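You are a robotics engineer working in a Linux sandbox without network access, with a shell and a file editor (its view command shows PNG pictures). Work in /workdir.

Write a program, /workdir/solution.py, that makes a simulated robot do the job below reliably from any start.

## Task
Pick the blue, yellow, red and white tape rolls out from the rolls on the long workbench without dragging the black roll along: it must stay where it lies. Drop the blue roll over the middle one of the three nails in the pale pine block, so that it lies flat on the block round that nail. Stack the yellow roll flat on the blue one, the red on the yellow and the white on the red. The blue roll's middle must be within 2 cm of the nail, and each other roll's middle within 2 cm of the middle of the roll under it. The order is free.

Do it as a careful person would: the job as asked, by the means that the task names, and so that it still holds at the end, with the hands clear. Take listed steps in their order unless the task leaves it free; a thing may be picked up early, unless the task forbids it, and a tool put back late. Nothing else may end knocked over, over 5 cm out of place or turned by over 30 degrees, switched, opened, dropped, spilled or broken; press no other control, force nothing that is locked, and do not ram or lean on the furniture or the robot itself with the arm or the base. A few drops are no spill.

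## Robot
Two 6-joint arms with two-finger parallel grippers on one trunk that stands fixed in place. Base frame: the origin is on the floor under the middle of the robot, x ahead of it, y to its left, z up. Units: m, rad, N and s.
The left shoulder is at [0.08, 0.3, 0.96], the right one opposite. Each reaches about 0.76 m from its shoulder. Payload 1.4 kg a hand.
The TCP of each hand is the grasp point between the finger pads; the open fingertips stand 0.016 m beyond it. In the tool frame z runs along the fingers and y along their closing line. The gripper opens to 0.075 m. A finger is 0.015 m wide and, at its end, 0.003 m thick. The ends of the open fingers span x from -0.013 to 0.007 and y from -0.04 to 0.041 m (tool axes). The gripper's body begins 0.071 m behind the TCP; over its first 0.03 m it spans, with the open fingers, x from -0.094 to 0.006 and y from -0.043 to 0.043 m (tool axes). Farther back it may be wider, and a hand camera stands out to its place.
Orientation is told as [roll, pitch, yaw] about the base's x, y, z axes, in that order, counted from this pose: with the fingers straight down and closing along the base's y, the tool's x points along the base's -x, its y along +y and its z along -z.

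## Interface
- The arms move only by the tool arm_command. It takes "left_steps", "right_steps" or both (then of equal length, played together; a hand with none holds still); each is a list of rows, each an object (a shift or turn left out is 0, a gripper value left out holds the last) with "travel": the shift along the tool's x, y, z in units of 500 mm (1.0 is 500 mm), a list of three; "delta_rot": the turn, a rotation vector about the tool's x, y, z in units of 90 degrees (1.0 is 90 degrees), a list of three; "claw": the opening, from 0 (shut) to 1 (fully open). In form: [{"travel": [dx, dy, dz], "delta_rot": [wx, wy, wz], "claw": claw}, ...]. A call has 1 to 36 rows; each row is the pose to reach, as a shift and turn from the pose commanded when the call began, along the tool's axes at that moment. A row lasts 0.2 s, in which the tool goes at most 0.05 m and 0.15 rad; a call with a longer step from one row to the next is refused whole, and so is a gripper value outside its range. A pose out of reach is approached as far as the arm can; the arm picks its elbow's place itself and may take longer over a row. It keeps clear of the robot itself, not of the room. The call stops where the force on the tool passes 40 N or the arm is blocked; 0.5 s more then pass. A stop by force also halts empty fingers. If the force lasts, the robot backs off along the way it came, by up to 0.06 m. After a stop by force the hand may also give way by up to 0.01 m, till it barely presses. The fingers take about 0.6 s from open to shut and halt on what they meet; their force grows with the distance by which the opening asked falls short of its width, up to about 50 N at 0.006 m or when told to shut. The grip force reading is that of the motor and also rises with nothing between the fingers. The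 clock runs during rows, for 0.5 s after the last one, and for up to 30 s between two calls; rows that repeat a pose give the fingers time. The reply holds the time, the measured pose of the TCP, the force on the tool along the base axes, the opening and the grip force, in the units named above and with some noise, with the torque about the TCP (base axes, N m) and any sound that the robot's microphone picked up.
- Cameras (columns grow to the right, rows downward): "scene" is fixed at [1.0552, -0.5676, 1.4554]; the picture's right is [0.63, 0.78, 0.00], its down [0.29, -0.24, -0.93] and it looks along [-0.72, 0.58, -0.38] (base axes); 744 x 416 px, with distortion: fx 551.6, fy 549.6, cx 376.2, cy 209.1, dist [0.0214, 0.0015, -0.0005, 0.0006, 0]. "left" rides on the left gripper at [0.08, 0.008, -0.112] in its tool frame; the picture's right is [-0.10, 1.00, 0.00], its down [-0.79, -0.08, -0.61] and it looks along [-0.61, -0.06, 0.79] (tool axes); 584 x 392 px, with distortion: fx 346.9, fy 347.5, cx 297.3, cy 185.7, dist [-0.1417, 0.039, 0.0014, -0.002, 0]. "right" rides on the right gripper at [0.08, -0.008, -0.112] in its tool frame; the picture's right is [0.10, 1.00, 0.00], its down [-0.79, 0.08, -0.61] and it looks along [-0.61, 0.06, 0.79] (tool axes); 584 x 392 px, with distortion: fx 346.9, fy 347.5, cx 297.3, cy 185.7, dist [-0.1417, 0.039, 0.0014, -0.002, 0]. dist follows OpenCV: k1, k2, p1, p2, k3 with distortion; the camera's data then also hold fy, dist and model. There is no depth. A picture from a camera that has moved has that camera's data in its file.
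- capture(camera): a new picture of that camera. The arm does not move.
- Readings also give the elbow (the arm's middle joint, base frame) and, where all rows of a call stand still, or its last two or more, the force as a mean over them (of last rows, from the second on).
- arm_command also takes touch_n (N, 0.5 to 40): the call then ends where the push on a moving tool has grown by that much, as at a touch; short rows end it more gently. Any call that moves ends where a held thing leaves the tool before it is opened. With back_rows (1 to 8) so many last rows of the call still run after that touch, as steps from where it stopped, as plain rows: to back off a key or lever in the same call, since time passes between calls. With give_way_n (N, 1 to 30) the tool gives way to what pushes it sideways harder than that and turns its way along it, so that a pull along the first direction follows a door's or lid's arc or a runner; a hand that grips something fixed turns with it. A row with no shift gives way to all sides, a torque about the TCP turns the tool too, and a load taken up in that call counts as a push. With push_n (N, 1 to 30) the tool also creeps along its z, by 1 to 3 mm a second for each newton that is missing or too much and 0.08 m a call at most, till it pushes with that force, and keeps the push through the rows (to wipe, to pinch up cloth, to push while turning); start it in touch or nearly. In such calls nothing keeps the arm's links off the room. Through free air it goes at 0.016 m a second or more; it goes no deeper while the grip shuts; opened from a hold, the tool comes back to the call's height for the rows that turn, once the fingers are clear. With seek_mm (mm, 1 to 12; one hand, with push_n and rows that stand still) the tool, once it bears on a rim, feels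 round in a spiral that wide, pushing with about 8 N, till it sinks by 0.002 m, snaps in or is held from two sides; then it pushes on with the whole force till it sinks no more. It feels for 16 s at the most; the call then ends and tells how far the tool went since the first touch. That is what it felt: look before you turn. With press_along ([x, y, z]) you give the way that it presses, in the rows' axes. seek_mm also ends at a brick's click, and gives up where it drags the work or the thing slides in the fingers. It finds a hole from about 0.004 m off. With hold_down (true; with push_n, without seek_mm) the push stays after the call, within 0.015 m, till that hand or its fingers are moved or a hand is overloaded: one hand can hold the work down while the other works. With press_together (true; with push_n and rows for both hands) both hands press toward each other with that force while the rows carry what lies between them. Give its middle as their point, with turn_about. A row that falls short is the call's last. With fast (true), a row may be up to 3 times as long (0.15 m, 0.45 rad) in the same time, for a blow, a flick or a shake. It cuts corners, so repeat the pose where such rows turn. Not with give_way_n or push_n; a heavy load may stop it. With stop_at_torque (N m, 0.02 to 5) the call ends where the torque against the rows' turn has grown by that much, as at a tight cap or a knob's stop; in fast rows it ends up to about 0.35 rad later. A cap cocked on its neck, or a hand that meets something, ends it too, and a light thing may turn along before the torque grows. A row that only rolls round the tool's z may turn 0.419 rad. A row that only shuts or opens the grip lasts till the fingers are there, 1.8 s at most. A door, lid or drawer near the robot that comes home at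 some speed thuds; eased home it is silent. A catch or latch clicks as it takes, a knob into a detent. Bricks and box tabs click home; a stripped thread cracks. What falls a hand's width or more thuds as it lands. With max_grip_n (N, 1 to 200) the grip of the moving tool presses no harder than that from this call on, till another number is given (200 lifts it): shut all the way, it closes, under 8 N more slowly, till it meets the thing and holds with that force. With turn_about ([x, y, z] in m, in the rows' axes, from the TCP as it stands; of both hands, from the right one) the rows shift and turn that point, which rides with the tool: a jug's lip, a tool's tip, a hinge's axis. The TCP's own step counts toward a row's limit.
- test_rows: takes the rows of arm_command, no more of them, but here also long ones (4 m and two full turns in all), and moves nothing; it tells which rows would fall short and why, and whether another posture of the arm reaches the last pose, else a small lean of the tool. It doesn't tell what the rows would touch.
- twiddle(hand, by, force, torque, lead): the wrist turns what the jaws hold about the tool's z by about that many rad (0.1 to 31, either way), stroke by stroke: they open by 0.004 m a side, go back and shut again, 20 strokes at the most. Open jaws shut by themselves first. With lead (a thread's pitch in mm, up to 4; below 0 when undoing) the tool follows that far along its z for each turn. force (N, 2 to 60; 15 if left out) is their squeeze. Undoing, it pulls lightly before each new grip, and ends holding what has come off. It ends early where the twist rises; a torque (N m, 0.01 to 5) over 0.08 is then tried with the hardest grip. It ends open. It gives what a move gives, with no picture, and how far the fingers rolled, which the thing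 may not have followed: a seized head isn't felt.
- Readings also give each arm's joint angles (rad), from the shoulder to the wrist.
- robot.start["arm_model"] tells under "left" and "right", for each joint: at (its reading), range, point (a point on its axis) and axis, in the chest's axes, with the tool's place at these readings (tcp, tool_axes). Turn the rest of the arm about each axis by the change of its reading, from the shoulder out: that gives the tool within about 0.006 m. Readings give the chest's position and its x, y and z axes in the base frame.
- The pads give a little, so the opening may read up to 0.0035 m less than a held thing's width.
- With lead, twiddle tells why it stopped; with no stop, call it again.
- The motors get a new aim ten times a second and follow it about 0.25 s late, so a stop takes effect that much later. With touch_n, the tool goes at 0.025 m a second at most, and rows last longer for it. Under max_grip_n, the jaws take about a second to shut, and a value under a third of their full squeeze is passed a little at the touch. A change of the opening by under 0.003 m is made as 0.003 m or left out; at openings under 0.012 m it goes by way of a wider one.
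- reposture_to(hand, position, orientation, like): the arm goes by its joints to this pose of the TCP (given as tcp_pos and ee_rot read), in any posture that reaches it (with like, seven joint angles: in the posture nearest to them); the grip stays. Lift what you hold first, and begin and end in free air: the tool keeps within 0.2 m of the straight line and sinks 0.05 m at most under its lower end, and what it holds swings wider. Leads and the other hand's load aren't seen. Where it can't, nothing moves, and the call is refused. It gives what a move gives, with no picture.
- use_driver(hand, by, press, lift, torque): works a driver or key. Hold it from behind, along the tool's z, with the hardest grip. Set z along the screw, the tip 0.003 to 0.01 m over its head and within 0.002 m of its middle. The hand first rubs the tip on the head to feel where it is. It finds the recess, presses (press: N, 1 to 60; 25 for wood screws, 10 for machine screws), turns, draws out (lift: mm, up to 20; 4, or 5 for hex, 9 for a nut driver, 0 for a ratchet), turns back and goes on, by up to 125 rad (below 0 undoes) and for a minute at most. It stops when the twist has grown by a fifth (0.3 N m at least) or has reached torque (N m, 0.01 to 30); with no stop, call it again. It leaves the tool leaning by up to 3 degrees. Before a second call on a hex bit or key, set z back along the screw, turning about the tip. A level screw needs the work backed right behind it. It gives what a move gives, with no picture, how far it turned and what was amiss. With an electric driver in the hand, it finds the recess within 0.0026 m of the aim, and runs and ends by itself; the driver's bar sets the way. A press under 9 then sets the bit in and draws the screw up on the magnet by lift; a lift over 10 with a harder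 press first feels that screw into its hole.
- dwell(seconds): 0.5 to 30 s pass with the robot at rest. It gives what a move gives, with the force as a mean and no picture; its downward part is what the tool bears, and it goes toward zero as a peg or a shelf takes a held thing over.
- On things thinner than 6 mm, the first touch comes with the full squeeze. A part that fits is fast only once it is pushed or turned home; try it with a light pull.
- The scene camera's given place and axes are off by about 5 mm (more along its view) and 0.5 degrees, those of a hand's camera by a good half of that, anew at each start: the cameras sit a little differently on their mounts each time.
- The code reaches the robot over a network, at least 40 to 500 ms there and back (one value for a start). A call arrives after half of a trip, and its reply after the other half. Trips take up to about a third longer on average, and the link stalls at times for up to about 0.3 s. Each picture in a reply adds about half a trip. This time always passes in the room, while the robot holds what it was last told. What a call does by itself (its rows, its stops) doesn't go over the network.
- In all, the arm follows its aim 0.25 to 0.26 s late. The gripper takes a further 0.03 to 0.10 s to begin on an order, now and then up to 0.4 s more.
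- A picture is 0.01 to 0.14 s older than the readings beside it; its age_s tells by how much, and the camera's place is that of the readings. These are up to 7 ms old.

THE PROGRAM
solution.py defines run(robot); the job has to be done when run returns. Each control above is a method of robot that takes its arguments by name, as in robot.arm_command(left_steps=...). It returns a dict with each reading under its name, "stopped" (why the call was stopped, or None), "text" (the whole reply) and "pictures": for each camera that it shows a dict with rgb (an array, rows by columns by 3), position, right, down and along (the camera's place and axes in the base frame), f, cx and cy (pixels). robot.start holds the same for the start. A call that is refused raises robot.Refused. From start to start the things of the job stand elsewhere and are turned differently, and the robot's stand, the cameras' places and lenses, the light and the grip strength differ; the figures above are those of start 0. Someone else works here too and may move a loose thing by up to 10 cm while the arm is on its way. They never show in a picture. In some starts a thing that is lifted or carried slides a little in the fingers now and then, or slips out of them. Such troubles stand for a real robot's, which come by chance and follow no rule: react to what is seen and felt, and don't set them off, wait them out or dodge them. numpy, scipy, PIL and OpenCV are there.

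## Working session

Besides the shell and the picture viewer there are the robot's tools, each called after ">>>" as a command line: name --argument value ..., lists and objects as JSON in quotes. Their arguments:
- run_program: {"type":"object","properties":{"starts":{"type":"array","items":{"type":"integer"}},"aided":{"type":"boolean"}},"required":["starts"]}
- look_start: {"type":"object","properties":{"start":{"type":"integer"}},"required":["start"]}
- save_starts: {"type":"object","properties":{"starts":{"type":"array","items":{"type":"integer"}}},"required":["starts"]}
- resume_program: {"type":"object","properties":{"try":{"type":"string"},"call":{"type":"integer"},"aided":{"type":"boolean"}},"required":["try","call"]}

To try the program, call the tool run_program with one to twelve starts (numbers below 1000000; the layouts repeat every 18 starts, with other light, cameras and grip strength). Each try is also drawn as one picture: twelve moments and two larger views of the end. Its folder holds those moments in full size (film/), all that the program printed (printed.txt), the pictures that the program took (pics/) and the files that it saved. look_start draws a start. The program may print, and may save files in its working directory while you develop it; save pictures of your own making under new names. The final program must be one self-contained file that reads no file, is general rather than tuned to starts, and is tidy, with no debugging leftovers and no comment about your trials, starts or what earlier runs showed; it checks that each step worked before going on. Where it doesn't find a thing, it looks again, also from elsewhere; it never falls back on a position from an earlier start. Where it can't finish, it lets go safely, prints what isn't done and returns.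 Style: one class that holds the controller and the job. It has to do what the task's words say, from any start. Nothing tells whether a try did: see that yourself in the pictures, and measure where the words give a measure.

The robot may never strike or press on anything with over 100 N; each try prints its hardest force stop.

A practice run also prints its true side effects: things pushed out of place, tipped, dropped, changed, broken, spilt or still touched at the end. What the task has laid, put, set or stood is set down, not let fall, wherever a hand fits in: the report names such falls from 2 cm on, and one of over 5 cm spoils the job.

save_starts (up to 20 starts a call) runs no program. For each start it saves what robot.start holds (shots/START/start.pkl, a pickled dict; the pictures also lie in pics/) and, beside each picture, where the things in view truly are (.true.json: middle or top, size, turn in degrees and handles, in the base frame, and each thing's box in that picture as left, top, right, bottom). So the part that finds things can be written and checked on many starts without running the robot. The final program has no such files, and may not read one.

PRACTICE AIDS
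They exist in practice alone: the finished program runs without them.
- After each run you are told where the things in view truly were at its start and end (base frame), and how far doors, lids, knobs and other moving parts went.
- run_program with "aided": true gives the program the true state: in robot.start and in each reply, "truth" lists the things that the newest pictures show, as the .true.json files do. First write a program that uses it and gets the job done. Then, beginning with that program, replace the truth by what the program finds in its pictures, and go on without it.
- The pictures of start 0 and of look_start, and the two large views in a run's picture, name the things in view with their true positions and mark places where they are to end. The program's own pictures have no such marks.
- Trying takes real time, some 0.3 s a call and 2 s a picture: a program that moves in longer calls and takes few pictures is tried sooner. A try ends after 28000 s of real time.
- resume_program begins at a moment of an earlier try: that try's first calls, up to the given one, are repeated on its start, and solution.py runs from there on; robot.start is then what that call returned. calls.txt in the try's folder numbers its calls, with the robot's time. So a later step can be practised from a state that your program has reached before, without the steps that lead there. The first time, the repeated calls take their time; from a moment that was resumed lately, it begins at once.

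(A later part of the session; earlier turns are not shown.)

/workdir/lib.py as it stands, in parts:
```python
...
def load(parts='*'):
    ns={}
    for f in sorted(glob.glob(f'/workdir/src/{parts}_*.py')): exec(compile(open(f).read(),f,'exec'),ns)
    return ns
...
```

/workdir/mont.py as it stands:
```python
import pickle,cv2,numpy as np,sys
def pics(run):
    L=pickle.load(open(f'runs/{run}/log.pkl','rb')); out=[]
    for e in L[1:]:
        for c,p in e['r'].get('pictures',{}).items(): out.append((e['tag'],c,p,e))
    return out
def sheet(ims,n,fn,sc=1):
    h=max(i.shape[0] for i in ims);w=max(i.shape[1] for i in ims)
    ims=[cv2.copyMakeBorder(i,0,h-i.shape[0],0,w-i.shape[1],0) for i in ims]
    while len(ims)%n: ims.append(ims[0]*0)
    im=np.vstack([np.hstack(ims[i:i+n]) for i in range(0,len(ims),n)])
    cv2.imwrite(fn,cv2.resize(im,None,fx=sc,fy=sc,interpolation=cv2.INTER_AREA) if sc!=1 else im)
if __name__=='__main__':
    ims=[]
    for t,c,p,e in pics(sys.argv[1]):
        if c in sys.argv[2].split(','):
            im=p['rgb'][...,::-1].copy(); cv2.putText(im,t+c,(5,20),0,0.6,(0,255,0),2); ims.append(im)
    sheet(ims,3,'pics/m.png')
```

```bash
cd /workdir; cat src/b_vision.py
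```

```text
# ---------------------------------------------------------------------------------- pictures

def make_view(picture):
    u, _, vt = np.linalg.svd(np.c_[picture["right"], picture["down"], picture["along"]])
    rgb = cv2.GaussianBlur(np.asarray(picture["rgb"], np.float32), (0, 0), 0.7)
    lab = cv2.cvtColor(rgb / 255, cv2.COLOR_RGB2Lab)
    place = np.array(picture["position"], float)
    return SimpleNamespace(
        rgb=rgb, lab=lab, pale=0.5 * lab[..., 0] + lab[..., 2], size=np.array(rgb.shape[1::-1]),
        f=np.array([picture["f"], picture.get("fy", picture["f"])]), c=np.array([picture["cx"], picture["cy"]]),
        k=np.array(picture.get("dist", np.zeros(5))), read_axes=u @ vt, read_eye=place, axes=u @ vt, eye=place,
        hand=np.zeros(rgb.shape[:2], np.uint8), colours=None)


def project(view, points):
    q = (points - view.eye) @ view.axes
    depth = np.maximum(q[..., 2], 1e-3)
    x, y, k = q[..., 0] / depth, q[..., 1] / depth, view.k
    r = np.minimum(x * x + y * y, 3)
    gain = 1 + r * (k[0] + r * (k[1] + r * k[4]))
    return np.stack([x * gain + 2 * k[2] * x * y + k[3] * (r + 2 * x * x),
                     y * gain + 2 * k[3] * x * y + k[2] * (r + 2 * y * y)], -1) * view.f + view.c


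def sample(image, pixels):
    """Interpolated values of an image; zero outside it."""
    flat = np.clip(pixels, -9, 9999).reshape(-1, 2).astype(np.float32)
    rows = np.pad(flat, ((0, 512 - len(flat) % 512), (0, 0))).reshape(-1, 512, 2)
    values = cv2.remap(image, rows, None, cv2.INTER_LINEAR)
    return values.reshape(-1, *image.shape[2:])[:len(flat)].reshape(pixels.shape[:-1] + image.shape[2:])


def in_sight(view, pixels, border=2):
    return ((pixels > border) & (pixels < view.size - 1 - border)).all(-1) & (sample(view.hand, pixels) == 0)


def image_normals(view, points, directions):
    pixels = project(view, points)
    tangents = unit(project(view, points + 1e-4 * directions) - pixels)
    return pixels, tangents[..., ::-1] * [1, -1]


def profiles(image, pixels, normals, offsets):
    """Image values across an edge at each of its samples, averaged a little along it."""
    line = pixels[:, None] + normals[:, None] * offsets[None, :, None]
    side = normals[:, None, ::-1] * [1, -1]
    return (sample(image, line - side) + sample(image, line) + sample(image, line + side)) / 3


def colour_maps(view):
    """How much each pixel looks like each roll and like wood, judged against the bench's own colour."""
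    log = np.log(view.rgb + 12)
    red, blue, light = log[..., 0] - log[..., 1], log[..., 2] - log[..., 1], log[..., 1]
    woody = (red > 0.04) & (red < 0.4) & (blue < -0.2) & (blue > -0.75) & (view.hand == 0)
    pixels = project(view, grid(np.arange(0.5, 0.85, 0.01), np.arange(-0.4, 0.5, 0.01), [BENCH_Z]))
    pixels = pixels[in_sight(view, pixels)].astype(int)
    pixels = pixels[woody[pixels[:, 1], pixels[:, 0]]]
    where = (pixels[:, 1], pixels[:, 0]) if len(pixels) > 150 else woody
    wood_red, wood_blue, wood_light = (np.median(m[where]) if woody.any() else 0 for m in (red, blue, light))
    cool, wood_cool = blue - red, min(wood_blue - wood_red, -0.35)
    maps = {"blue": ramp(cool, 0.08, 0.35) * ramp(blue, 0.05, 0.18),
            "red": ramp(red - wood_red, 0.25, 0.5) * ramp(blue + red, -0.1, 0.2),
            "yellow": ramp(wood_blue - blue - 1.5 * np.maximum(red - wood_red, 0), 0.08, 0.26)}
    plain = 1 - np.maximum.reduce(list(maps.values()))
    maps["white"] = plain * ramp(cool / wood_cool, 0.75, 0.5) * ramp(light - wood_light, -0.45, -0.15)
    maps["black"] = plain * ramp(light - wood_light, -0.5, -0.8) * ramp(cool / wood_cool, 1.2, 0.9)
    maps["wood"] = plain * ramp(cool / wood_cool, 0.45, 0.65) * ramp(red / max(wood_red, 0.08), 0.2, 0.5)
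    return {name: (m * (view.hand == 0)).astype(np.float32) for name, m in maps.items()}


# ---------------------------------------------------------------------------------- searching

def roll_scores(view, name, middles, axis, things):
    """How well a roll of this colour would explain the picture at each of the middles."""
    own = view.colours[name]
    cover = np.maximum.reduce([view.colours[other] for other in RADIUS if other != name] + [view.hand > 0])
    inside = np.where(own > 0.5, 2 * own - 1, (2 * own - 1) * (1 - cover)).astype(np.float32)
    outer, bore, half, gap = RADIUS[name], BORE[name], ROLL_H / 2, 0.003

    to_eye = view.eye - middles
    height = to_eye @ axis
    front = unit(to_eye - np.outer(height, axis))
    frame = np.stack([front, np.cross(axis, front), np.outer(np.where(height < 0, -1, 1), axis)], 1)

    def circle(radius, degrees, levels):
        a = np.radians(degrees)
        return np.vstack([np.c_[radius * np.cos(a), radius * np.sin(a), np.full(len(a), z)] for z in levels])

    def placed(local):
        return middles[:, None] + local @ frame

    arc, whole = np.arange(-70, 71, 20), np.arange(0, 360, 22.5)
    surface = placed(np.r_[circle(outer, np.arange(-75, 76, 15), [-0.6 * half, 0, 0.6 * half]),
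                           circle((outer + bore) / 2, whole, [half])])
    far_rim = np.where((np.abs(height) > half + gap)[:, None, None],
                       placed(circle(outer + gap, arc + 180, [half + gap])), placed(circle(outer, arc, [half + gap])))
    around = np.concatenate([far_rim, placed(circle(outer + gap, arc, [-half - gap])),
                             placed(circle(outer + 1.3 * gap, [-88, -80, 80, 88], [-0.5 * half, 0.5 * half]))], 1)
    hole = placed(circle(0.5 * bore, whole[::2], [half]))
    votes = sample(inside, project(view, surface))
    if "block" in things:
        votes[behind(surface, view.eye, "block", things["block"])] = 0
    steep = ramp((np.abs(height) - half) / np.linalg.norm(to_eye, axis=1), 0.12, 0.3)
    return (votes.mean(1) - 1.5 * sample(own, project(view, around)).mean(1)
            - 0.5 * steep * sample(own, project(view, hole)).mean(1))


def search_roll(view, name, middles, axis, things):
    """The best of the middles for this roll, refined, and its score."""
    pixels = project(view, middles)
    half = view.f[0] * RADIUS[name] / np.linalg.norm(middles - view.eye, axis=1) * 0.8
    table = cv2.integral(view.colours[name])
    (u0, v0), (u1, v1) = (np.clip(pixels + s * half[:, None] * [1, 0.6], 0, view.size).astype(int).T for s in (-1, 1))
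    filled = (table[v1, u1] - table[v0, u1] - table[v1, u0] + table[v0, u0]) / (2.4 * half ** 2)
    middles = middles[filled > 0.1]
    if not len(middles):
        return None, 0.0
    middles = middles[::1 + len(middles) // 25000]
    best = middles[roll_scores(view, name, middles, axis, things).argmax()]
    for step in (0.003, 0.001):
        middles = best + grid(*[span(2 * step, step)] * 3)
        scores = roll_scores(view, name, middles, axis, things)
        best = middles[scores > scores.max() - 0.015].mean(0)
    return best, scores.max()


def nail_scores(view, feet):
    """How much the picture shows a thin dull pin standing on each of the feet."""
    points = feet[..., None, :] + np.outer(np.linspace(0.2, 0.85, 5), UP) * NAIL_H
    pixels, normals = image_normals(view, points, UP)
    width = 1.6 + view.f[0] * 0.002 / np.linalg.norm(points - view.eye, axis=-1)
    middle, a, b = (sample(view.pale, pixels + s * normals * width[..., None]) for s in (0, -1, 1))
    dip = (np.minimum(a, b) - middle) / (0.15 * np.maximum(np.minimum(a, b), 30))
    return (np.clip(dip, -0.3, 1) * in_sight(view, pixels, 6)).mean(-1)


def block_edges(block, eye):
    """Samples of the block's edges that face the eye, with their directions."""
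    axes = turn(UP * block[3])
    facing = (eye - block[:3]) @ axes
    parts = []
    for i, j, k in ((0, 1, 2), (1, 0, 2), (2, 0, 1)):
        for a, b in grid([-1, 1], [-1, 1]):
            if a * facing[j] > BLOCK[j] / 2 or b * facing[k] > BLOCK[k] / 2:
                middle = block[:3] + axes[:, j] * a * BLOCK[j] / 2 + axes[:, k] * b * BLOCK[k] / 2
                parts.append(along(middle + np.outer([-1, 1], axes[:, i]) * (BLOCK[i] / 2 - 0.003), 0.006))
    return np.vstack([p for p, _ in parts]), np.vstack([d for _, d in parts])


def edge_scores(view, points, directions):
    """How much the picture shows an edge through each point in its direction."""
    pixels, normals = image_normals(view, points, directions)
    steps = []
    for way in (normals, normals[..., ::-1] * [1, -1]):
        change = sample(view.lab, pixels + 2 * way) - sample(view.lab, pixels - 2 * way)
        steps.append(np.linalg.norm(change, axis=-1))
    return np.clip((steps[0] - steps[1]) / 6, -1, 1) * in_sight(view, pixels, 4)


def block_score(view, block):
    return (nail_scores(view, nail_feet(block)).mean()
            + edge_scores(view, *block_edges(block, view.eye)).mean())


def search_block(view, xs, ys, z, yaws):
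    """The block's best pose over these evenly spaced places and these yaws, and its score."""
    step, rim = xs[1] - xs[0], int(NAIL_PITCH / (xs[1] - xs[0])) + 1
    wide = [np.arange(-rim, len(a) + rim) * step + a[0] for a in (xs, ys)]
    nails = nail_scores(view, grid(*wide, [z + BLOCK[2] / 2])).reshape(len(wide[0]), -1).astype(np.float32)
    nails = cv2.dilate(nails, np.ones((2, 2), np.uint8)) * 0.5 + nails * 0.5
    shifts = np.round(NAIL_PITCH / step * np.c_[np.cos(yaws), np.sin(yaws)]).astype(int)
    sums = np.array([sum(nails[rim + s * i:rim + s * i + len(xs), rim + s * j:rim + s * j + len(ys)]
                         for s in (-1, 0, 1)) for i, j in shifts])
    chosen = []
    for index in np.argsort(-sums, axis=None)[:4000]:
        k, i, j = np.unravel_index(index, sums.shape)
        block = np.array([xs[i], ys[j], z, yaws[k]])
        if all(np.abs((block - other) * [1, 1, 1, 0.07]).max() > 0.006 for other in chosen):
            chosen.append(block)
            if len(chosen) == 60:
                break
    chosen.sort(key=lambda block: -block_score(view, block))
    return max((polish_block(view, block) for block in chosen[:4]), key=lambda found: found[1])


def polish_block(view, block):
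    """Climbs from a rough pose of the block to the nearest best one."""
    ray = unit(block[:3] - view.eye)
    moves = np.r_[np.diag([1, 1, 1, 10]), [np.r_[ray * 1.5, 0]], [np.r_[unit(ray * [1, 1, 0]) * 1.5, 0]]]
    start, score = block, block_score(view, block)
    for step in (0.004, 0.002, 0.002, 0.001, 0.001):
        for move in np.r_[moves, -moves]:
            trial = block + step * move
            trial_score = block_score(view, trial) if abs(trial[2] - start[2]) < 0.008 else -1
            if trial_score > score:
                block, score = trial, trial_score
    return block, score


def search_bench_edge(view):
    """The bench's front edge as x at y = 0 and its slope, and the score of that line."""
    lines = grid(np.arange(0.38, 0.66, 0.002), span(0.12, 0.01))
    ys = np.arange(-0.45, 0.45, 0.01)
    top = np.stack(np.broadcast_arrays(lines[:, :1] + lines[:, 1:] * ys, ys, BENCH_Z), -1)
    upper, lower = (project(view, top - UP * (BENCH_THICK + d)) for d in (-0.005, 0.005))
    seen = in_sight(view, upper) & in_sight(view, lower)
    ends = (sample(view.colours["wood"], upper) - sample(view.colours["wood"], lower)) * seen
    crease = edge_scores(view, top, np.array([0.0, 1.0, 0.0]))
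    scores = (ends + 0.4 * crease).sum(1) / np.maximum(seen.sum(1), 25)
    return lines[scores.argmax()], scores.max()


# ---------------------------------------------------------------------------------- contour fitting

def roll_contour(name, roll, eye):
    """Samples of the roll's outline and bore as the eye sees them: points, directions, outward ways."""
    axis = roll_axis(roll)
    height = (eye - roll[:3]) @ axis
    axis, height = axis * np.sign(height + 1e-9), abs(height)
    flat = eye - roll[:3] - axis * height
    front = unit(flat)
    side = np.cross(axis, front)
    edge = np.arccos(min(RADIUS[name] / np.linalg.norm(flat), 0.9))
    near, far = np.linspace(-edge, edge, 27)[1:-1], np.linspace(edge, 2 * np.pi - edge, 27)[1:-1]
    half = ROLL_H / 2 - BEVEL
    parts = []

    def rim(angles, radius, level, lean, bevel):
        radial = np.outer(np.cos(angles), front) + np.outer(np.sin(angles), side)
        points, directions = roll[:3] + radius * radial + level * axis, np.cross(axis, radial)
        outward = unit(np.cross(directions, points - eye))
        outward *= np.sign((outward * (radial * lean[0] + axis * lean[1])).sum(1))[:, None]
        parts.append((points + bevel * outward, directions, outward))

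    rim(near, RADIUS[name] - BEVEL, -half, (1, -1), BEVEL)
    rim(far if height > half else near, RADIUS[name] - BEVEL, half, (1, 1), BEVEL)
    if height - half > 0.12 * np.linalg.norm(flat):
        rim(np.arange(24) * np.pi / 12, BORE[name], ROLL_H / 2, (-1, 0), 0)
    for angle in (-edge, edge):
        radial = np.cos(angle) * front + np.sin(angle) * side
        points = roll[:3] + RADIUS[name] * radial + np.outer(np.linspace(-0.85, 0.85, 12) * half, axis)
        parts.append((points, np.tile(axis, (12, 1)), np.tile(radial, (12, 1))))
    return [np.vstack(column) for column in zip(*parts)]


def best_offsets(strength, offsets, reach):
    """Where each profile peaks, favouring the expected place, and how far that peak is trusted."""
    index = (strength * np.exp(-0.5 * (offsets / reach) ** 2)).argmax(1)
    peak = np.take_along_axis(strength, index[:, None], 1)[:, 0]
    return offsets[index], np.clip(peak, 0, 1) * (np.abs(offsets[index]) < reach - 0.1)


def match_contour(view, name, things, reach):
    """Pairs the visible samples of a thing with the picture.

    Returns their points, image normals, the offsets at which the picture shows them, and weights.
    """
    thing, offsets = things[name], span(reach, 0.25)
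    if name == "block":
        points, directions = block_edges(thing, view.eye)
        pins = (nail_feet(thing)[:, None] + np.outer(np.linspace(0.12, 0.8, 12), UP) * NAIL_H).reshape(-1, 3)
        is_pin = np.arange(len(points) + len(pins)) >= len(points)
        points, directions = np.r_[points, pins], np.r_[directions, np.tile(UP, (len(pins), 1))]
        pixels, normals = image_normals(view, points, directions)
    else:
        points, directions, outward = roll_contour(name, thing, view.eye)
        pixels, normals = image_normals(view, points, directions)
        normals *= np.sign(((project(view, points + 1e-4 * outward) - pixels) * normals).sum(1))[:, None]
    seen = in_sight(view, pixels + normals * (reach + 1)) & in_sight(view, pixels - normals * (reach + 1))
    for other in things:
        if other != name:
            seen &= ~behind(points, view.eye, other, things[other])
    points, pixels, normals = points[seen], pixels[seen], normals[seen]

    step = np.linalg.norm(profiles(view.lab, pixels, normals, offsets + 0.75)
                          - profiles(view.lab, pixels, normals, offsets - 0.75), axis=-1)
    if name == "block":
        strength, is_pin = step / 8, is_pin[seen]
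        width = 1.2 + view.f[0] * 0.0015 / np.linalg.norm(thing[:3] - view.eye)
        core = sum(profiles(view.pale, pixels, normals, offsets + s * width) for s in (-0.3, 0, 0.3)) / 3
        a, b = (profiles(view.pale, pixels, normals, offsets + s * (width + 0.5)) for s in (-1, 1))
        strength[is_pin] = np.maximum((a + b) / 2 - core - 0.3 * np.abs(a - b), 0)[is_pin] / 6
        found, weights = best_offsets(strength, offsets, reach)
        return points, normals, found, weights * np.where(is_pin, 1.5, 0.6)
    inner, outer = (profiles(view.colours[name], pixels, normals, offsets + d) for d in (-2.5, 2.5))
    return (points, normals, *best_offsets(step / 8 * np.clip(inner - outer + 0.15, 0.1, 0.8) / 0.8, offsets, reach))


def pixel_gradient(view, points, normals):
    """How far each point's image moves along its normal when the point moves along x, y and z."""
    moved = project(view, points[:, None] + 1e-5 * np.eye(3)) - project(view, points)[:, None]
    return (moved * normals[:, None]).sum(-1) / 1e-5


def camera_jacobian(view, points, gradient):
    return np.c_[-np.cross(points - view.eye, gradient) @ view.axes, -gradient]


def state_jacobian(view, camera, name, thing, points, gradient):
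    """The gradient of each point's measure with respect to the whole filter state."""
    jacobian = np.zeros((len(points), STATE_SIZE))
    jacobian[:, SLOT[camera]] = camera_jacobian(view, points, gradient)
    spin = np.cross(points - thing[:3], gradient)
    jacobian[:, SLOT[name]] = np.c_[gradient, spin[:, 2:] if name == "block" else spin[:, :2]]
    return jacobian


def finger_points(points, opening, side):
    return (points + [0, opening / 2, 0]) * [1, side, 1]


def fit_mount(views, given):
    """The camera's true pose on its hand, from the outline of the open fingers in these views."""
    parts = [along(finger_points(FINGER_OUTLINE, FULL_OPEN, side)[::side], 0.002) for side in (-1, 1)]
    points, directions = np.vstack([p for p, _ in parts]), np.vstack([d for _, d in parts])
    view = SimpleNamespace(**{**vars(views[0]), "eye": given[0], "axes": given[1]})
    pixels, normals = image_normals(view, points, directions)
    tips = project(view, np.array([[0, -0.04, 0], [0, 0.04, 0]]))
    if (normals * (pixels - tips[(points[:, 1] > 0).astype(int)])).sum() < 0:
        directions = -directions
    pale = np.mean([v.pale for v in views], 0)
    prior = np.diag(1 / np.array([0.005] * 3 + [0.003] * 3) ** 2)
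    error = np.zeros(6)
    for reach in (18, 14, 10, 7, 5, 3, 2, 2):
        pixels, normals = image_normals(view, points, directions)
        offsets = span(reach, 0.25)
        rise = profiles(pale, pixels, normals, offsets + 0.75) - profiles(pale, pixels, normals, offsets - 0.75)
        found, weights = best_offsets(rise / 10, offsets, reach)
        weights /= 1 + (found / (0.3 * reach)) ** 2
        jacobian = camera_jacobian(view, points, pixel_gradient(view, points, normals))
        error += np.linalg.solve(prior + jacobian.T * weights @ jacobian, jacobian.T @ (weights * found) - prior @ error)
        view.eye, view.axes = given[0] + error[3:], given[1] @ turn(error[:3])
    return (view.eye, view.axes), weights.mean()


def hand_mask(view, mount, opening, margin):
    """The pixels that the camera's own gripper covers."""
    local = SimpleNamespace(**{**vars(view), "eye": mount[0], "axes": mount[1]})
    shapes = [finger_points(np.r_[FINGER_OUTLINE, FINGER_ROOT], opening, side) for side in (-1, 1)]
    shapes.append(np.array([[0.006, -0.064, -0.062], [0.006, 0.064, -0.062], [0, 0.064, -0.1], [0, -0.064, -0.1]]))
    mask = np.zeros_like(view.hand)
    for shape in shapes:
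        cv2.fillPoly(mask, [np.round(project(local, along(np.r_[shape, shape[:1]], 0.003)[0])).astype(np.int32)], 1)
    return cv2.dilate(mask, cv2.getStructuringElement(cv2.MORPH_ELLIPSE, (2 * margin + 1,) * 2))
```

```bash
cd /workdir; cat src/c_sight.py; cat lib.py; cat t_vis.py
```

```text
# ---------------------------------------------------------------------------------- the robot and its job

class TapeStacker:
    def __init__(self, robot):
        self.robot = robot
        self.reading = robot.start
        self.given_mount, self.mount, self.mount_views, self.aim, self.arm = {}, {}, {}, {}, {}
        for hand in HANDS:
            place, axes = self.read_pose(hand)
            view = make_view(robot.start["pictures"][hand])
            self.given_mount[hand] = self.mount[hand] = (axes.T @ (view.eye - place), axes.T @ view.axes)
            self.mount_views[hand] = []
            self.aim[hand] = (place, axes)
        self.state = np.zeros(STATE_SIZE)
        self.cov = np.eye(STATE_SIZE)
        for hand in HANDS:
            self.loosen(hand, [0.04] * 3 + [0.007] * 3)
        self.loosen("scene", [0.009] * 3 + [0.008] * 3)
        self.known = set()
        self.last_eye = {}
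        self.edge = None
        self.grip = None
        self.sighted = {}

    def read_pose(self, hand):
        axes = Rotation.from_euler("xyz", self.reading[hand + "_ee_rot"]).as_matrix() @ TOOL_DOWN
        return np.array(self.reading[hand + "_tcp_pos"], float), axes

    # ------------------------------------------------------------------------------ seeing

    def thing(self, name):
        return self.state[SLOT[name]].copy()

    def things(self):
        return {name: self.thing(name) for name in SLOT if name in self.known}

    def loosen(self, name, sigmas):
        """Forgets what the filter has learnt about one camera or thing."""
        self.cov[SLOT[name], :] = self.cov[:, SLOT[name]] = 0
        self.cov[SLOT[name], SLOT[name]] = np.diag(np.square(sigmas))

    def drift(self, name, sigmas):
        self.cov[SLOT[name], SLOT[name]] += np.diag(np.square(sigmas))

    def put(self, name, pose, tilt=0.004):
        """Enters a thing afresh at about this pose."""
        self.state[SLOT[name]] = pose
        self.loosen(name, [0.03, 0.03, 0.0005, 0.1] if name == "block" else [0.03] * 3 + [tilt] * 2)
        self.known.add(name)

    def aim_view(self, view, camera):
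        error = self.thing(camera)
        view.axes, view.eye = view.read_axes @ turn(error[:3]), view.read_eye + error[3:]

    def take_view(self, camera):
        view = make_view(self.robot.capture(camera=camera)["pictures"][camera])
        if camera in HANDS:
            opening = self.reading[camera + "_opening"]
            if opening > FULL_OPEN - 0.001 and len(self.mount_views[camera]) < 3:
                mount, quality = fit_mount(self.mount_views[camera] + [view], self.given_mount[camera])
                if quality > 0.55:
                    self.mount[camera] = mount
                    self.mount_views[camera].append(view)
            view.hand = hand_mask(view, self.mount[camera], opening, 2 if self.mount_views[camera] else 12)
            way = min(np.linalg.norm(view.eye - self.last_eye.get(camera, view.eye)) / 0.12, 1.0)
            self.drift(camera, [0.0015 + 0.006 * way] * 3 + [0.0005 + 0.002 * way] * 3)
            self.last_eye[camera] = view.eye
        self.aim_view(view, camera)
        view.colours = colour_maps(view)
        return view

    def visible_share(self, view, name):
        """The share of a known thing's outline that this view should show."""
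        things = self.things()
        points = (block_edges(things[name], view.eye) if name == "block"
                  else roll_contour(name, things[name], view.eye))[0]
        seen = in_sight(view, project(view, points))
        for other in things:
            if other != name:
                seen &= ~behind(points, view.eye, other, things[other])
        return seen.mean()

    def sighting(self, view, camera, name, middle):
        """Jacobian, residual and noise of seeing a thing's middle at this place in the view."""
        thing = self.thing(name)
        ray = unit(middle - view.eye)
        jacobian = state_jacobian(view, camera, name, thing, np.tile(thing[:3], (3, 1)), np.eye(3))
        distance = np.linalg.norm(middle - view.eye)
        noise = (0.0015 + 0.004 * distance) ** 2 * np.eye(3) + (0.04 * distance) ** 2 * np.outer(ray, ray)
        return jacobian, middle - thing[:3], noise

    def surprise(self, view, camera, name, middle):
        jacobian, residual, noise = self.sighting(view, camera, name, middle)
        return np.sqrt(residual @ np.linalg.solve(jacobian @ self.cov @ jacobian.T + noise, residual))

    def spot_roll(self, view, camera, name, seek):
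        """Looks for a roll where it is expected and, if need be, all over the bench."""
        things = self.things()
        if name in things and self.visible_share(view, name) > 0.2:
            jacobian = self.sighting(view, camera, name, things[name][:3])[0]
            spread = np.clip(3 * np.sqrt(np.diag(jacobian @ self.cov @ jacobian.T)), 0.006, 0.04)
            middles = things[name][:3] + grid(*[span(s, 0.003 + s / 10) for s in spread])
            middle, score = search_roll(view, name, middles, roll_axis(things[name]), things)
            if score > 0.12 + 0.4 * self.visible_share(view, name) and self.surprise(view, camera, name, middle) < 4:
                return middle, score, False
        if seek:
            rough = self.cov[SLOT[camera], SLOT[camera]].trace() > 0.03 ** 2
            heights = BENCH_Z + np.arange(-0.02 if rough else 0.004, 0.145, 0.006)
            middles = grid(np.arange(0.42, 0.86, 0.006), np.arange(-0.5, 0.56, 0.006), heights)
            middle, score = search_roll(view, name, middles, UP, things)
            if score > 0.5:
                return middle, score, name not in things or self.surprise(view, camera, name, middle) > 4
        return None, 0.0, False

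    def spot_block(self, view, seek):
        """Looks for the block where it is expected and, if asked, all over the bench."""
        block, score, moved = None, 0.0, False
        if "block" in self.known and self.visible_share(view, "block") > 0.25:
            block, score = polish_block(view, self.thing("block"))
        if seek and score < 1.1:
            other, other_score = search_block(view, np.arange(0.42, 0.82, 0.002), np.arange(-0.46, 0.46, 0.002),
                                              BENCH_Z + BLOCK[2] / 2, np.radians(np.arange(0, 180, 2)))
            if other_score > max(score + 0.2, 0.7):
                block, score, moved = other, other_score, True
        return (block, score, moved) if score > 0.4 else (None, score, False)

    def fit(self, view, camera, sightings):
        """One filter update from the contours of the sighted things; returns how well each one fits."""
        prior, information = self.state.copy(), np.linalg.inv(self.cov)
        matrix, vector = information.copy(), np.zeros(STATE_SIZE)
        for name, pose in sightings.items():
            jacobian, residual, noise = self.sighting(view, camera, name, pose[:3])
            matrix += jacobian.T @ np.linalg.solve(noise, jacobian)
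            vector += jacobian.T @ np.linalg.solve(noise, residual)
        self.state += np.linalg.solve(matrix, vector)
        quality = {}
        for reach in (9, 7, 5, 4, 3, 2.5, 2, 2):
            self.aim_view(view, camera)
            things = self.things()
            matrix, vector = information.copy(), information @ (prior - self.state)
            for name in sightings:
                points, normals, found, weights = match_contour(view, name, things, reach)
                weights = weights / (1 + (found / max(0.35 * reach, 0.8)) ** 2)
                jacobian = state_jacobian(view, camera, name, things[name], points, pixel_gradient(view, points, normals))
                matrix += jacobian.T * weights @ jacobian / 4
                vector += jacobian.T @ (weights * found) / 4
                quality[name] = (weights.sum() / max(len(weights), 20), len(weights))
            self.state += np.linalg.solve(matrix, vector)
        self.cov = np.linalg.inv(matrix)
        self.aim_view(view, camera)
        return quality

    def look(self, camera, seek=()):
        """Takes a picture and updates all that it shows; things in seek are searched for anywhere."""
        view = self.take_view(camera)
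        for name in self.known:
            self.drift(name, [0.0003, 0.0003, 0, 0.002] if name == "block" else [0.0003] * 3 + [0, 0])
        self.sighted = {}
        sightings = {}
        for name in RADIUS:
            middle, score, moved = self.spot_roll(view, camera, name, name in seek)
            if moved:
                self.put(name, np.r_[middle, 0, 0])
            if middle is not None:
                sightings[name] = middle
                self.sighted[name] = [round(score, 2), moved]
        before = self.state.copy(), self.cov.copy()
        quality = self.fit(view, camera, sightings)
        block, score, moved = self.spot_block(view, "block" in seek)
        if block is not None:
            self.sighted["block"] = [round(score, 2), moved]
            fitted = self.state.copy()
            self.state, self.cov = before
            if moved:
                self.put("block", np.r_[block[:2], BENCH_Z + BLOCK[2] / 2, block[3]])
            seen = {name: fitted[SLOT[name]][:3] for name in sightings} | {"block": block[:3]}
            eye, axes = view.eye, view.axes
            self.aim_view(view, camera)
            quality = self.fit(view, camera, {n: view.eye + view.axes @ axes.T @ (p - eye) for n, p in seen.items()})
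        for name in quality:
            self.sighted[name] += [round(quality[name][0], 2), quality[name][1]]
        return view
import glob,pickle,numpy as np,cv2,time
np.set_printoptions(suppress=True,linewidth=170)
def load(parts='*'):
    ns={}
    for f in sorted(glob.glob(f'/workdir/src/{parts}_*.py')): exec(compile(open(f).read(),f,'exec'),ns)
    return ns
def overlay(S,J,view):
    im=np.clip(view.rgb[...,::-1],0,255).astype(np.uint8).copy(); im[view.hand>0]=im[view.hand>0]//2+[0,0,40]
    th=J.things()
    for n in th:
        P=S['match_contour'](view,n,th,2)[0]
        for u in S['project'](view,P): cv2.circle(im,tuple(np.round(u*16).astype(int).tolist()),10,(0,255,0) if n in J.sighted else (255,0,255),-1,cv2.LINE_AA,4)
    return im
COL={.072:'blue',.068:'yellow',.066:'red',.061:'white',.071:'black'}
def truth(T):
    o={}
    for t in T:
        if t['name']=='tape roll': o.setdefault(COL.get(t['size'][1],'?'),np.array(t['centre']))
        if t['name']=='pine block': o['block']=np.r_[t['centre'],np.radians(t['yaw'])]
    return o
from lib import *
from mont import sheet
import sys
S=load('[abc]')
class R: pass
ims=[]
for s in sys.argv[1:]:
    L=pickle.load(open(f'runs/005_start{s}/log.pkl','rb'));r=R();r.start=L[0]['r'];J=S['TapeStacker'](r);T={}
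    for e in L: T.update(truth(e['r'].get('truth',[])))
    for e in L[1:]:
        if 'time' in e['r']: J.reading=e['r'];continue
        if e['tag'] in('homecap',) or 'claw' in e['tag']: continue
        c=list(e['r']['pictures'])[0];r.capture=lambda camera:e['r'];t0=time.time()
        seek=[n for n in (('blue','yellow','red','block') if c=='scene' else list(S['RADIUS'])+['block']) if n not in J.known]
        v=J.look(c,seek); ed=S['search_bench_edge'](v) if e['tag']=='bothcap' else None
        print(s,e['tag'][:-3],c,'%.1fs'%(time.time()-t0),' '.join(f"{n[:3]}{'*' if x[1] else ''}:{x[0]:.2f}/{x[2]:.2f}" for n,x in J.sighted.items()),np.round(np.r_[ed[0],ed[1]],3) if ed else '')
        ims.append(overlay(S,J,v)[(216 if c=='scene' else 0):][:200,-584:])
    d={n:(J.thing(n)[:3]-T[n][:3])*1e3 for n in J.known};m=np.mean(list(d.values()),0)
    print('   ERR mean',np.round(m,1),{n:np.round(x-m,1).tolist() for n,x in d.items()},'yaw %.1f'%((np.degrees(J.thing('block')[3]-T['block'][3])+90)%180-90),[len(x) for x in J.mount_views.values()])
sheet(ims[:21],3,'pics/m.png',.85)
```

```bash
cd /workdir; cat kin.py; cat ctl.py; cat ex2.py; cat mont.py
```

```text
import numpy as np
from scipy.spatial.transform import Rotation as Rot
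R0=np.diag([-1.,1,-1])
def rotv(v): return Rot.from_rotvec(v).as_matrix()
def tool_rot(yaw,tilt,roll=0.):
    return rotv([0,0,yaw])@rotv([0,-tilt,0])@R0@rotv([0,0,roll])
def read_rot(rpy): return Rot.from_euler('xyz',rpy).as_matrix()@R0
def skew(a): return np.array([[0,-a[2],a[1]],[a[2],0,-a[0]],[-a[1],a[0],0]])
class Arm:
    def __init__(s,m,chest):
        k=[0,1,3,4,5,6]
        s.at=np.array(m['at'])[k]; s.rng=np.array(m['range'])[k]
        s.pt=np.array(m['point'])[k]+chest; s.ax=np.array(m['axis'])[k]; s.ax/=np.linalg.norm(s.ax,axis=1)[:,None]
        s.tcp=np.array(m['tcp'])+chest; u,_,v=np.linalg.svd(np.array(m['tool_axes']).T); s.R=u@v
        s.K=[skew(a) for a in s.ax]; s.K2=[K@K for K in s.K]
    def fk(s,q,full=False):
        R=np.eye(3);t=np.zeros(3);P=[];A=[];Rs=[];ts=[]
        for i in range(6):
            P.append(R@s.pt[i]+t);A.append(R@s.ax[i])
            d=q[i]-s.at[i]; Ri=np.eye(3)+np.sin(d)*s.K[i]+(1-np.cos(d))*s.K2[i]
            t=t+R@(s.pt[i]-Ri@s.pt[i]);R=R@Ri;Rs.append(R);ts.append(t)
        if full: return R@s.tcp+t,R@s.R,np.array(P),np.array(A),Rs,ts
        return R@s.tcp+t,R@s.R
    def ik(s,p,Rt,q=None,it=60):
        q=s.at.copy() if q is None else np.array(q,float)
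        for _ in range(it):
            t,R,P,A,_,_=s.fk(q,True)
            e=np.r_[p-t,0.2*Rot.from_matrix(Rt@R.T).as_rotvec()]
            if np.linalg.norm(e)<1e-4: break
            J=np.vstack([np.cross(A,t-P).T,0.2*A.T])
            dq=np.linalg.solve(J.T@J+1e-4*np.eye(6),J.T@e)
            dq*=min(1,0.4/np.abs(dq).max())
            q=np.clip(q+dq,s.rng[:,0],s.rng[:,1])
        return q,np.linalg.norm(e)
import pickle
class Ctl:
    verbose=False
    def __init__(s,robot):
        s.r=robot; s.last=robot.start; s.log=[]
        s.cmd={h:(np.array(s.last[h+'_tcp_pos']),read_rot(s.last[h+'_ee_rot'])) for h in('left','right')}
        s.arm={h:Arm(robot.start['arm_model'][h],np.array(robot.start['chest position'])) for h in('left','right')}
        s.rec('start',robot.start)
    def rec(s,tag,r):
        s.log.append(dict(tag=tag,r={k:v for k,v in r.items()},cmd=dict(s.cmd)))
    def save(s): pickle.dump(s.log,open('log.pkl','wb'))
    def go(s,h,p,R,claw=None,step=0.04,hold=0,tag='',**kw):
        p0,Rc=s.cmd[h]; d=Rc.T@(np.array(p)-p0); w=Rot.from_matrix(Rc.T@R).as_rotvec()
        n=int(max(1,np.ceil(np.linalg.norm(d)/step),np.ceil(np.linalg.norm(w)/0.12)))
        rows=[dict(travel=list(d*min(k,n)/n/0.5),delta_rot=list(w*min(k,n)/n/(np.pi/2))) for k in range(1,n+1+hold)]
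        if claw is not None:
            for r in rows: r['claw']=claw
        r=s.r.arm_command(**{h+'_steps':rows},**kw); s.cmd[h]=(np.array(p),R); s.last=r
        pm=np.array(r[h+'_tcp_pos']); Rm=read_rot(r[h+'_ee_rot'])
        if s.verbose: print(tag,h,'t',r['time'],'cmd',np.round(p,3),'err mm',np.round((pm-p)*1e3,1),'deg',np.round(np.degrees(Rot.from_matrix(Rm@R.T).as_rotvec()),1),'F',r[h+'_wrist_force'],'op',r[h+'_opening'],r[h+'_gripper_force'],r['stopped'],list(r.get('pictures',{})))
        s.rec(tag,r); return r
    def cap(s,c,tag=''):
        r=s.r.capture(camera=c); s.rec(tag+'cap',r); return r
def polar(h,r,az,z):
    return np.array([0.06+r*np.cos(az),(0.3 if h=='left' else -0.3)+r*np.sin(az),z])
def azim(h,p): return np.arctan2(p[1]-(0.3 if h=='left' else -0.3),p[0]-0.06)
def rad(h,p): return np.hypot(p[1]-(0.3 if h=='left' else -0.3),p[0]-0.06)
D=np.radians
def look_pose(c,h,tg,dist,th0,dyaw=0):
    for th in range(th0,70,3):
        az=azim(h,tg)+dyaw; R=tool_rot(az,D(th)); d=R@np.array([-np.sin(D(19.5)),0,np.cos(D(19.5))])
        p=tg-dist*d-R@np.array([.08,0,-.112]); q,e=c.arm[h].ik(p,R)
        if e<1e-3 and q[2]>.45: return p,R
    return p,R
def run(robot):
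    c=Ctl(robot)
    T=robot.start['truth']
    blue=np.array([t for t in T if t['name']=='tape roll' and t['centre'][2]>0.97][0]['centre'])
    blk=np.array([t for t in T if t['name']=='pine block'][0]['centre'])
    heap=blue+[0.01,0,-0.025]
    for h in('left','right'):
        c.go(h,polar(h,0.26,0,0.99),tool_rot(0,D(10)),tag='up')
        c.go(h,polar(h,0.30,0,1.09),tool_rot(0,D(22)),tag='up')
    c.cap('scene','s')
    for h in('left','right'):
        c.cap(h,'home')
        c.go(h,*look_pose(c,h,(heap+blk)/2,0.38,30)); c.cap(h,'both')
        c.go(h,*look_pose(c,h,blk+[0,0,.01],0.33,33)); c.cap(h,'block')
        p,R=look_pose(c,h,heap,0.27,33)
        c.go(h,p,R); c.cap(h,'heap')
        if h=='left' and abs(blk[0]-0.565)<1e-4:
            for cl in(.5,0): c.go(h,p,R,claw=cl,hold=4); c.cap(h,'claw%g'%cl)
            c.go(h,p,R,claw=1,hold=4)
        c.go(h,polar(h,0.33,0,1.10),tool_rot(0,D(30)),tag='park')
    c.save()
import pickle,cv2,numpy as np,sys
def pics(run):
    L=pickle.load(open(f'runs/{run}/log.pkl','rb')); out=[]
    for e in L[1:]:
        for c,p in e['r'].get('pictures',{}).items(): out.append((e['tag'],c,p,e))
    return out
def sheet(ims,n,fn,sc=1):
    h=max(i.shape[0] for i in ims);w=max(i.shape[1] for i in ims)
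    ims=[cv2.copyMakeBorder(i,0,h-i.shape[0],0,w-i.shape[1],0) for i in ims]
    while len(ims)%n: ims.append(ims[0]*0)
    im=np.vstack([np.hstack(ims[i:i+n]) for i in range(0,len(ims),n)])
    cv2.imwrite(fn,cv2.resize(im,None,fx=sc,fy=sc,interpolation=cv2.INTER_AREA) if sc!=1 else im)
if __name__=='__main__':
    ims=[]
    for t,c,p,e in pics(sys.argv[1]):
        if c in sys.argv[2].split(','):
            im=p['rgb'][...,::-1].copy(); cv2.putText(im,t+c,(5,20),0,0.6,(0,255,0),2); ims.append(im)
    sheet(ims,3,'pics/m.png')
```

```bash
cd /workdir; python3 -c "
import pickle,numpy as np
np.set_printoptions(suppress=True,precision=4,linewidth=150)
s=pickle.load(open('shots/0/start.pkl','rb'))
print([k for k in s])
m=s['arm_model']['left']
for k in m: print(k,np.array(m[k]) if not isinstance(m[k],str) else m[k])
print(s['text'][:1500])
L=pickle.load(open('runs/005_start23/log.pkl','rb'))
for e in L[1:4]: print(e['r'].get('text'))
print(L[0]['r']['truth'])
"; cat runs/005_start23/calls.txt | head -20; ls runs/005_start23
```

```text
['stopped', 'text', 'time', 'left_tcp_pos', 'left_ee_rot', 'left_wrist_force', 'left_ft_torque', 'left_opening', 'left_gripper_force', 'left_joint angles', 'left_elbow', 'right_tcp_pos', 'right_ee_rot', 'right_wrist_force', 'right_ft_torque', 'right_opening', 'right_gripper_force', 'right_joint angles', 'right_elbow', 'chest position', 'chest axes', 'pictures', 'arm_model']
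at [ 0.0051  0.1313  0.      2.0546  0.9634  1.5762 -0.0045]
range [[-2.5831  3.0194]
 [-1.5359  2.0595]
 [ 0.      0.    ]
 [ 0.0349  3.0543]
 [-1.5359  1.5359]
 [ 0.0349  3.1067]
 [-2.0595  2.0595]]
point [[ 0.06    0.3    -0.0409]
 [ 0.08    0.2999  0.    ]
 [ 0.08    0.2999  0.    ]
 [ 0.1145  0.2997  0.2617]
 [ 0.3493  0.2985  0.1694]
 [ 0.3882  0.2983  0.0951]
 [ 0.3484  0.2987  0.0601]]
axis [[ 0.      0.     -1.    ]
 [ 0.0051  1.      0.    ]
 [ 0.      0.      0.    ]
 [ 0.0051  1.      0.    ]
 [ 0.0051  1.      0.    ]
 [ 1.     -0.0051 -0.0077]
 [ 0.0077 -0.0054  1.    ]]
slides [False False False False False False False]
tcp [ 0.3034  0.2998 -0.0706]
tool_axes [[-0.9999  0.0096  0.0078]
 [ 0.0096  0.9999  0.0053]
 [-0.0077  0.0054 -1.    ]]
time: 0.0
left_tcp_pos: [0.3036, 0.2999, 0.8895]
left_ee_rot: [0.005, 0.007, -0.009]
left_wrist_force: [0.2, -0.6, -0.4]
left_ft_torque: [0.03, 0.01, 0.02]
left_opening: 0.075
left_gripper_force: 0.0
left_joint angles: [0.005, 0.131, 0.0, 2.054, 0.963, 1.576, -0.005]
left_elbow: [0.1152, 0.3001, 1.222]
right_tcp_pos: [0.3052, -0.2991, 0.8845]
right_ee_rot: [0.005, 0.0, 0.004]
right_wrist_force: [0.0, -0.5, -0.5]
right_ft_torque: [-0.01, -0.01, 0.01]
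right_opening: 0.075
right_gripper_force: 0.0
right_joint angles: [0.0, 0.138, 0.0, 2.066, 0.937, 1.566, -0.003]
right_elbow: [0.1159, -0.3001, 1.2211]
chest position: [0.0, -0.0, 0.9599]
chest axes: [[1.0, 0.0, 0.0], [0.0, 1.0, 0.0], [0.0, 0.0, 1.0]]
time: 1.5
left_tcp_pos: [0.3232, 0.2993, 0.9869]
left_ee_rot: [0.005, -0.173, -0.007]
left_wrist_force: [5.2, -0.2, 2.2]
left_ft_torque: [-0.02, -0.02, -0.02]
left_opening: 0.0751
left_gripper_force: 0.1
left_joint angles: [0.005, -0.026, 0.0, 1.808, 1.187, 1.576, -0.002]
left_elbow: [0.073, 0.3, 1.224]
right_tcp_pos: [0.3976, -0.2977, 0.8844]
right_ee_rot: [0.009, -0.001, 0.009]
right_wrist_force: [-0.1, -0.3, 0.1]
right_ft_torque: [0.0, 0.01, -0.01]
right_opening: 0.0751
right_gripper_force: 0.0
right_joint angles: [0.003, 0.468, 0.0, 1.628, 1.044, 1.562, -0.005]
right_elbow: [0.1988, -0.3002, 1.196]
left joints allow a turn about the tool's z of: [2.094, -2.094]
chest position: [0.0001, -0.0001, 0.9601]
chest axes: [[1.0, 0.0, 0.0], [0.0, 1.0, 0.0], [0.0, 0.0, 1.0]]
time: 3.0
left_tcp_pos: [0.3583, 0.2996, 1.0895]
left_ee_rot: [0.002, -0.387, 0.0]
left_wrist_force: [-4.7, -0.3, -4.3]
left_ft_torque: [0.01, -0.08, -0.03]
left_opening: 0.0751
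left_gripper_force: 0.0
left_joint angles: [0.003, -0.003, 0.0, 1.388, 1.372, 1.574, 0.003]
left_elbow: [0.079, 0.2998, 1.224]
right_tcp_pos: [0.3975, -0.2978, 0.8844]
right_ee_rot: [0.009, -0.001, 0.007]
right_wrist_force: [0.8, -0.1, 0.8]
right_ft_torque: [0.01, 0.02, -0.01]
right_opening: 0.0751
right_gripper_force: 0.0
right_joint angles: [0.002, 0.468, 0.0, 1.628, 1.044, 1.562, -0.005]
right_elbow: [0.1988, -0.3002, 1.196]
left joints allow a turn about the tool's z of: [2.094, -2.094]
chest position: [0.0001, -0.0001, 0.9601]
chest axes: [[1.0, 0.0, 0.0], [0.0, 1.0, 0.0], [0.0, 0.0, 1.0]]
time: 4.6
left_tcp_pos: [0.3584, 0.2996, 1.0896]
left_ee_rot: [0.002, -0.387, 0.0]
left_wrist_force: [-2.4, -0.1, -3.1]
left_ft_torque: [0.04, -0.08, 0.01]
left_opening: 0.0751
left_gripper_force: 0.1
left_joint angles: [0.003, -0.003, 0.0, 1.388, 1.372, 1.574, 0.003]
left_elbow: [0.079, 0.2998, 1.224]
right_tcp_pos: [0.3237, -0.301, 0.9876]
right_ee_rot: [0.004, -0.178, 0.004]
right_wrist_force: [4.2, -0.6, 1.9]
right_ft_torque: [0.03, -0.09, 0.02]
right_opening: 0.0751
right_gripper_force: 0.1
right_joint angles: [-0.005, -0.03, 0.0, 1.808, 1.183, 1.566, -0.009]
right_elbow: [0.0721, -0.3, 1.2239]
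right joints allow a turn about the tool's z of: [2.094, -2.094]
chest position: [0.0001, -0.0001, 0.9601]
chest axes: [[1.0, 0.0, 0.0], [0.0, 1.0, 0.0], [0.0, 0.0, 1.0]]
[{'name': 'tape roll', 'centre': [0.61, 0.088, 0.977], 'size': [0.062, 0.072, 0.019], 'yaw': -180.0, 'tilt': 0, 'foot_top_z': [0.968, 0.987]}, {'name': 'pine block', 'centre': [0.617, -0.111, 0.96], 'size': [0.22, 0.08, 0.06], 'yaw': -83.0, 'tilt': 0, 'foot_top_z': [0.93, 0.99]}, {'name': 'tape roll', 'centre': [0.605, 0.08, 0.958], 'size': [0.059, 0.068, 0.019], 'yaw': 180.0, 'tilt': 0, 'foot_top_z': [0.949, 0.968]}, {'name': 'tape roll', 'centre': [0.654, 0.065, 0.939], 'size': [0.057, 0.066, 0.019], 'yaw': -180.0, 'tilt': 0, 'foot_top_z': [0.93, 0.949]}, {'name': 'tape roll', 'centre': [0.599, 0.055, 0.939], 'size': [0.053, 0.061, 0.019], 'yaw': -180.0, 'tilt': 0, 'foot_top_z': [0.93, 0.949]}, {'name': 'third started nail', 'centre': [0.625, -0.18, 0.995], 'moves': 'slides', 'axis': [0.0, 0.0, -1.0], 'now': 0.0, 'shut_open': [0.0, 0.023]}, {'name': 'tape roll', 'centre': [0.62, 0.13, 0.939], 'size': [0.062, 0.071, 0.019], 'yaw': -180.0, 'tilt': 0, 'foot_top_z': [0.93, 0.949]}, {'name': 'second started nail', 'centre': [0.617, -0.111, 0.995], 'moves': 'slides', 'axis': [0.0, 0.0, -1.0], 'now': 0.0, 'shut_open': [0.0, 0.023]}, {'name': 'first started nail', 'centre': [0.609, -0.042, 0.995], 'moves': 'slides', 'axis': [0.0, 0.0, -1.0], 'now': 0.0, 'shut_open': [0.0, 0.023]}, {'name': 'bench vice spindle handle', 'centre': [0.382, 0.695, 0.966], 'handles': [[0.382, 0.695, 0.85]], 'moves': 'turns', 'axis': [-1.0, 0.0, 0.0], 'pivot': [0.39, 0.695, 1.01], 'now': -0.0, 'shut_open': [0.0, 4320.0]}, {'name': 'hex key drawer', 'centre': [0.749, -0.41, 0.72], 'handles': [[0.563, -0.41, 0.737]], 'moves': 'slides',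 'axis': [-1.0, 0.0, 0.0], 'now': 0.0, 'shut_open': [0.0, 0.296]}, {'name': 'flat file', 'centre': [0.787, 0.25, 0.943], 'size': [0.3, 0.025, 0.025], 'yaw': -89.0, 'tilt': 0, 'foot_top_z': [0.93, 0.955]}, {'name': 'bench vice moving jaw', 'centre': [0.52, 0.695, 1.025], 'moves': 'slides', 'axis': [-1.0, 0.0, 0.0], 'now': -0.0, 'shut_open': [0.0, 0.072]}]
1 1.5 s arm_command
2 3.0 s arm_command
3 4.6 s arm_command
4 6.1 s arm_command
5 6.4 s capture
6 7.0 s capture
7 9.4 s arm_command
8 9.7 s capture
9 11.4 s arm_command
10 11.8 s capture
11 13.6 s arm_command
12 14.0 s capture
13 16.2 s arm_command
14 16.5 s capture
15 18.8 s arm_command
16 19.1 s capture
17 20.7 s arm_command
18 21.0 s capture
19 23.3 s arm_command
20 23.7 s capture
calls.txt
film
film.png
fit.pkl
log.pkl
pics
printed.txt
solution.py
```

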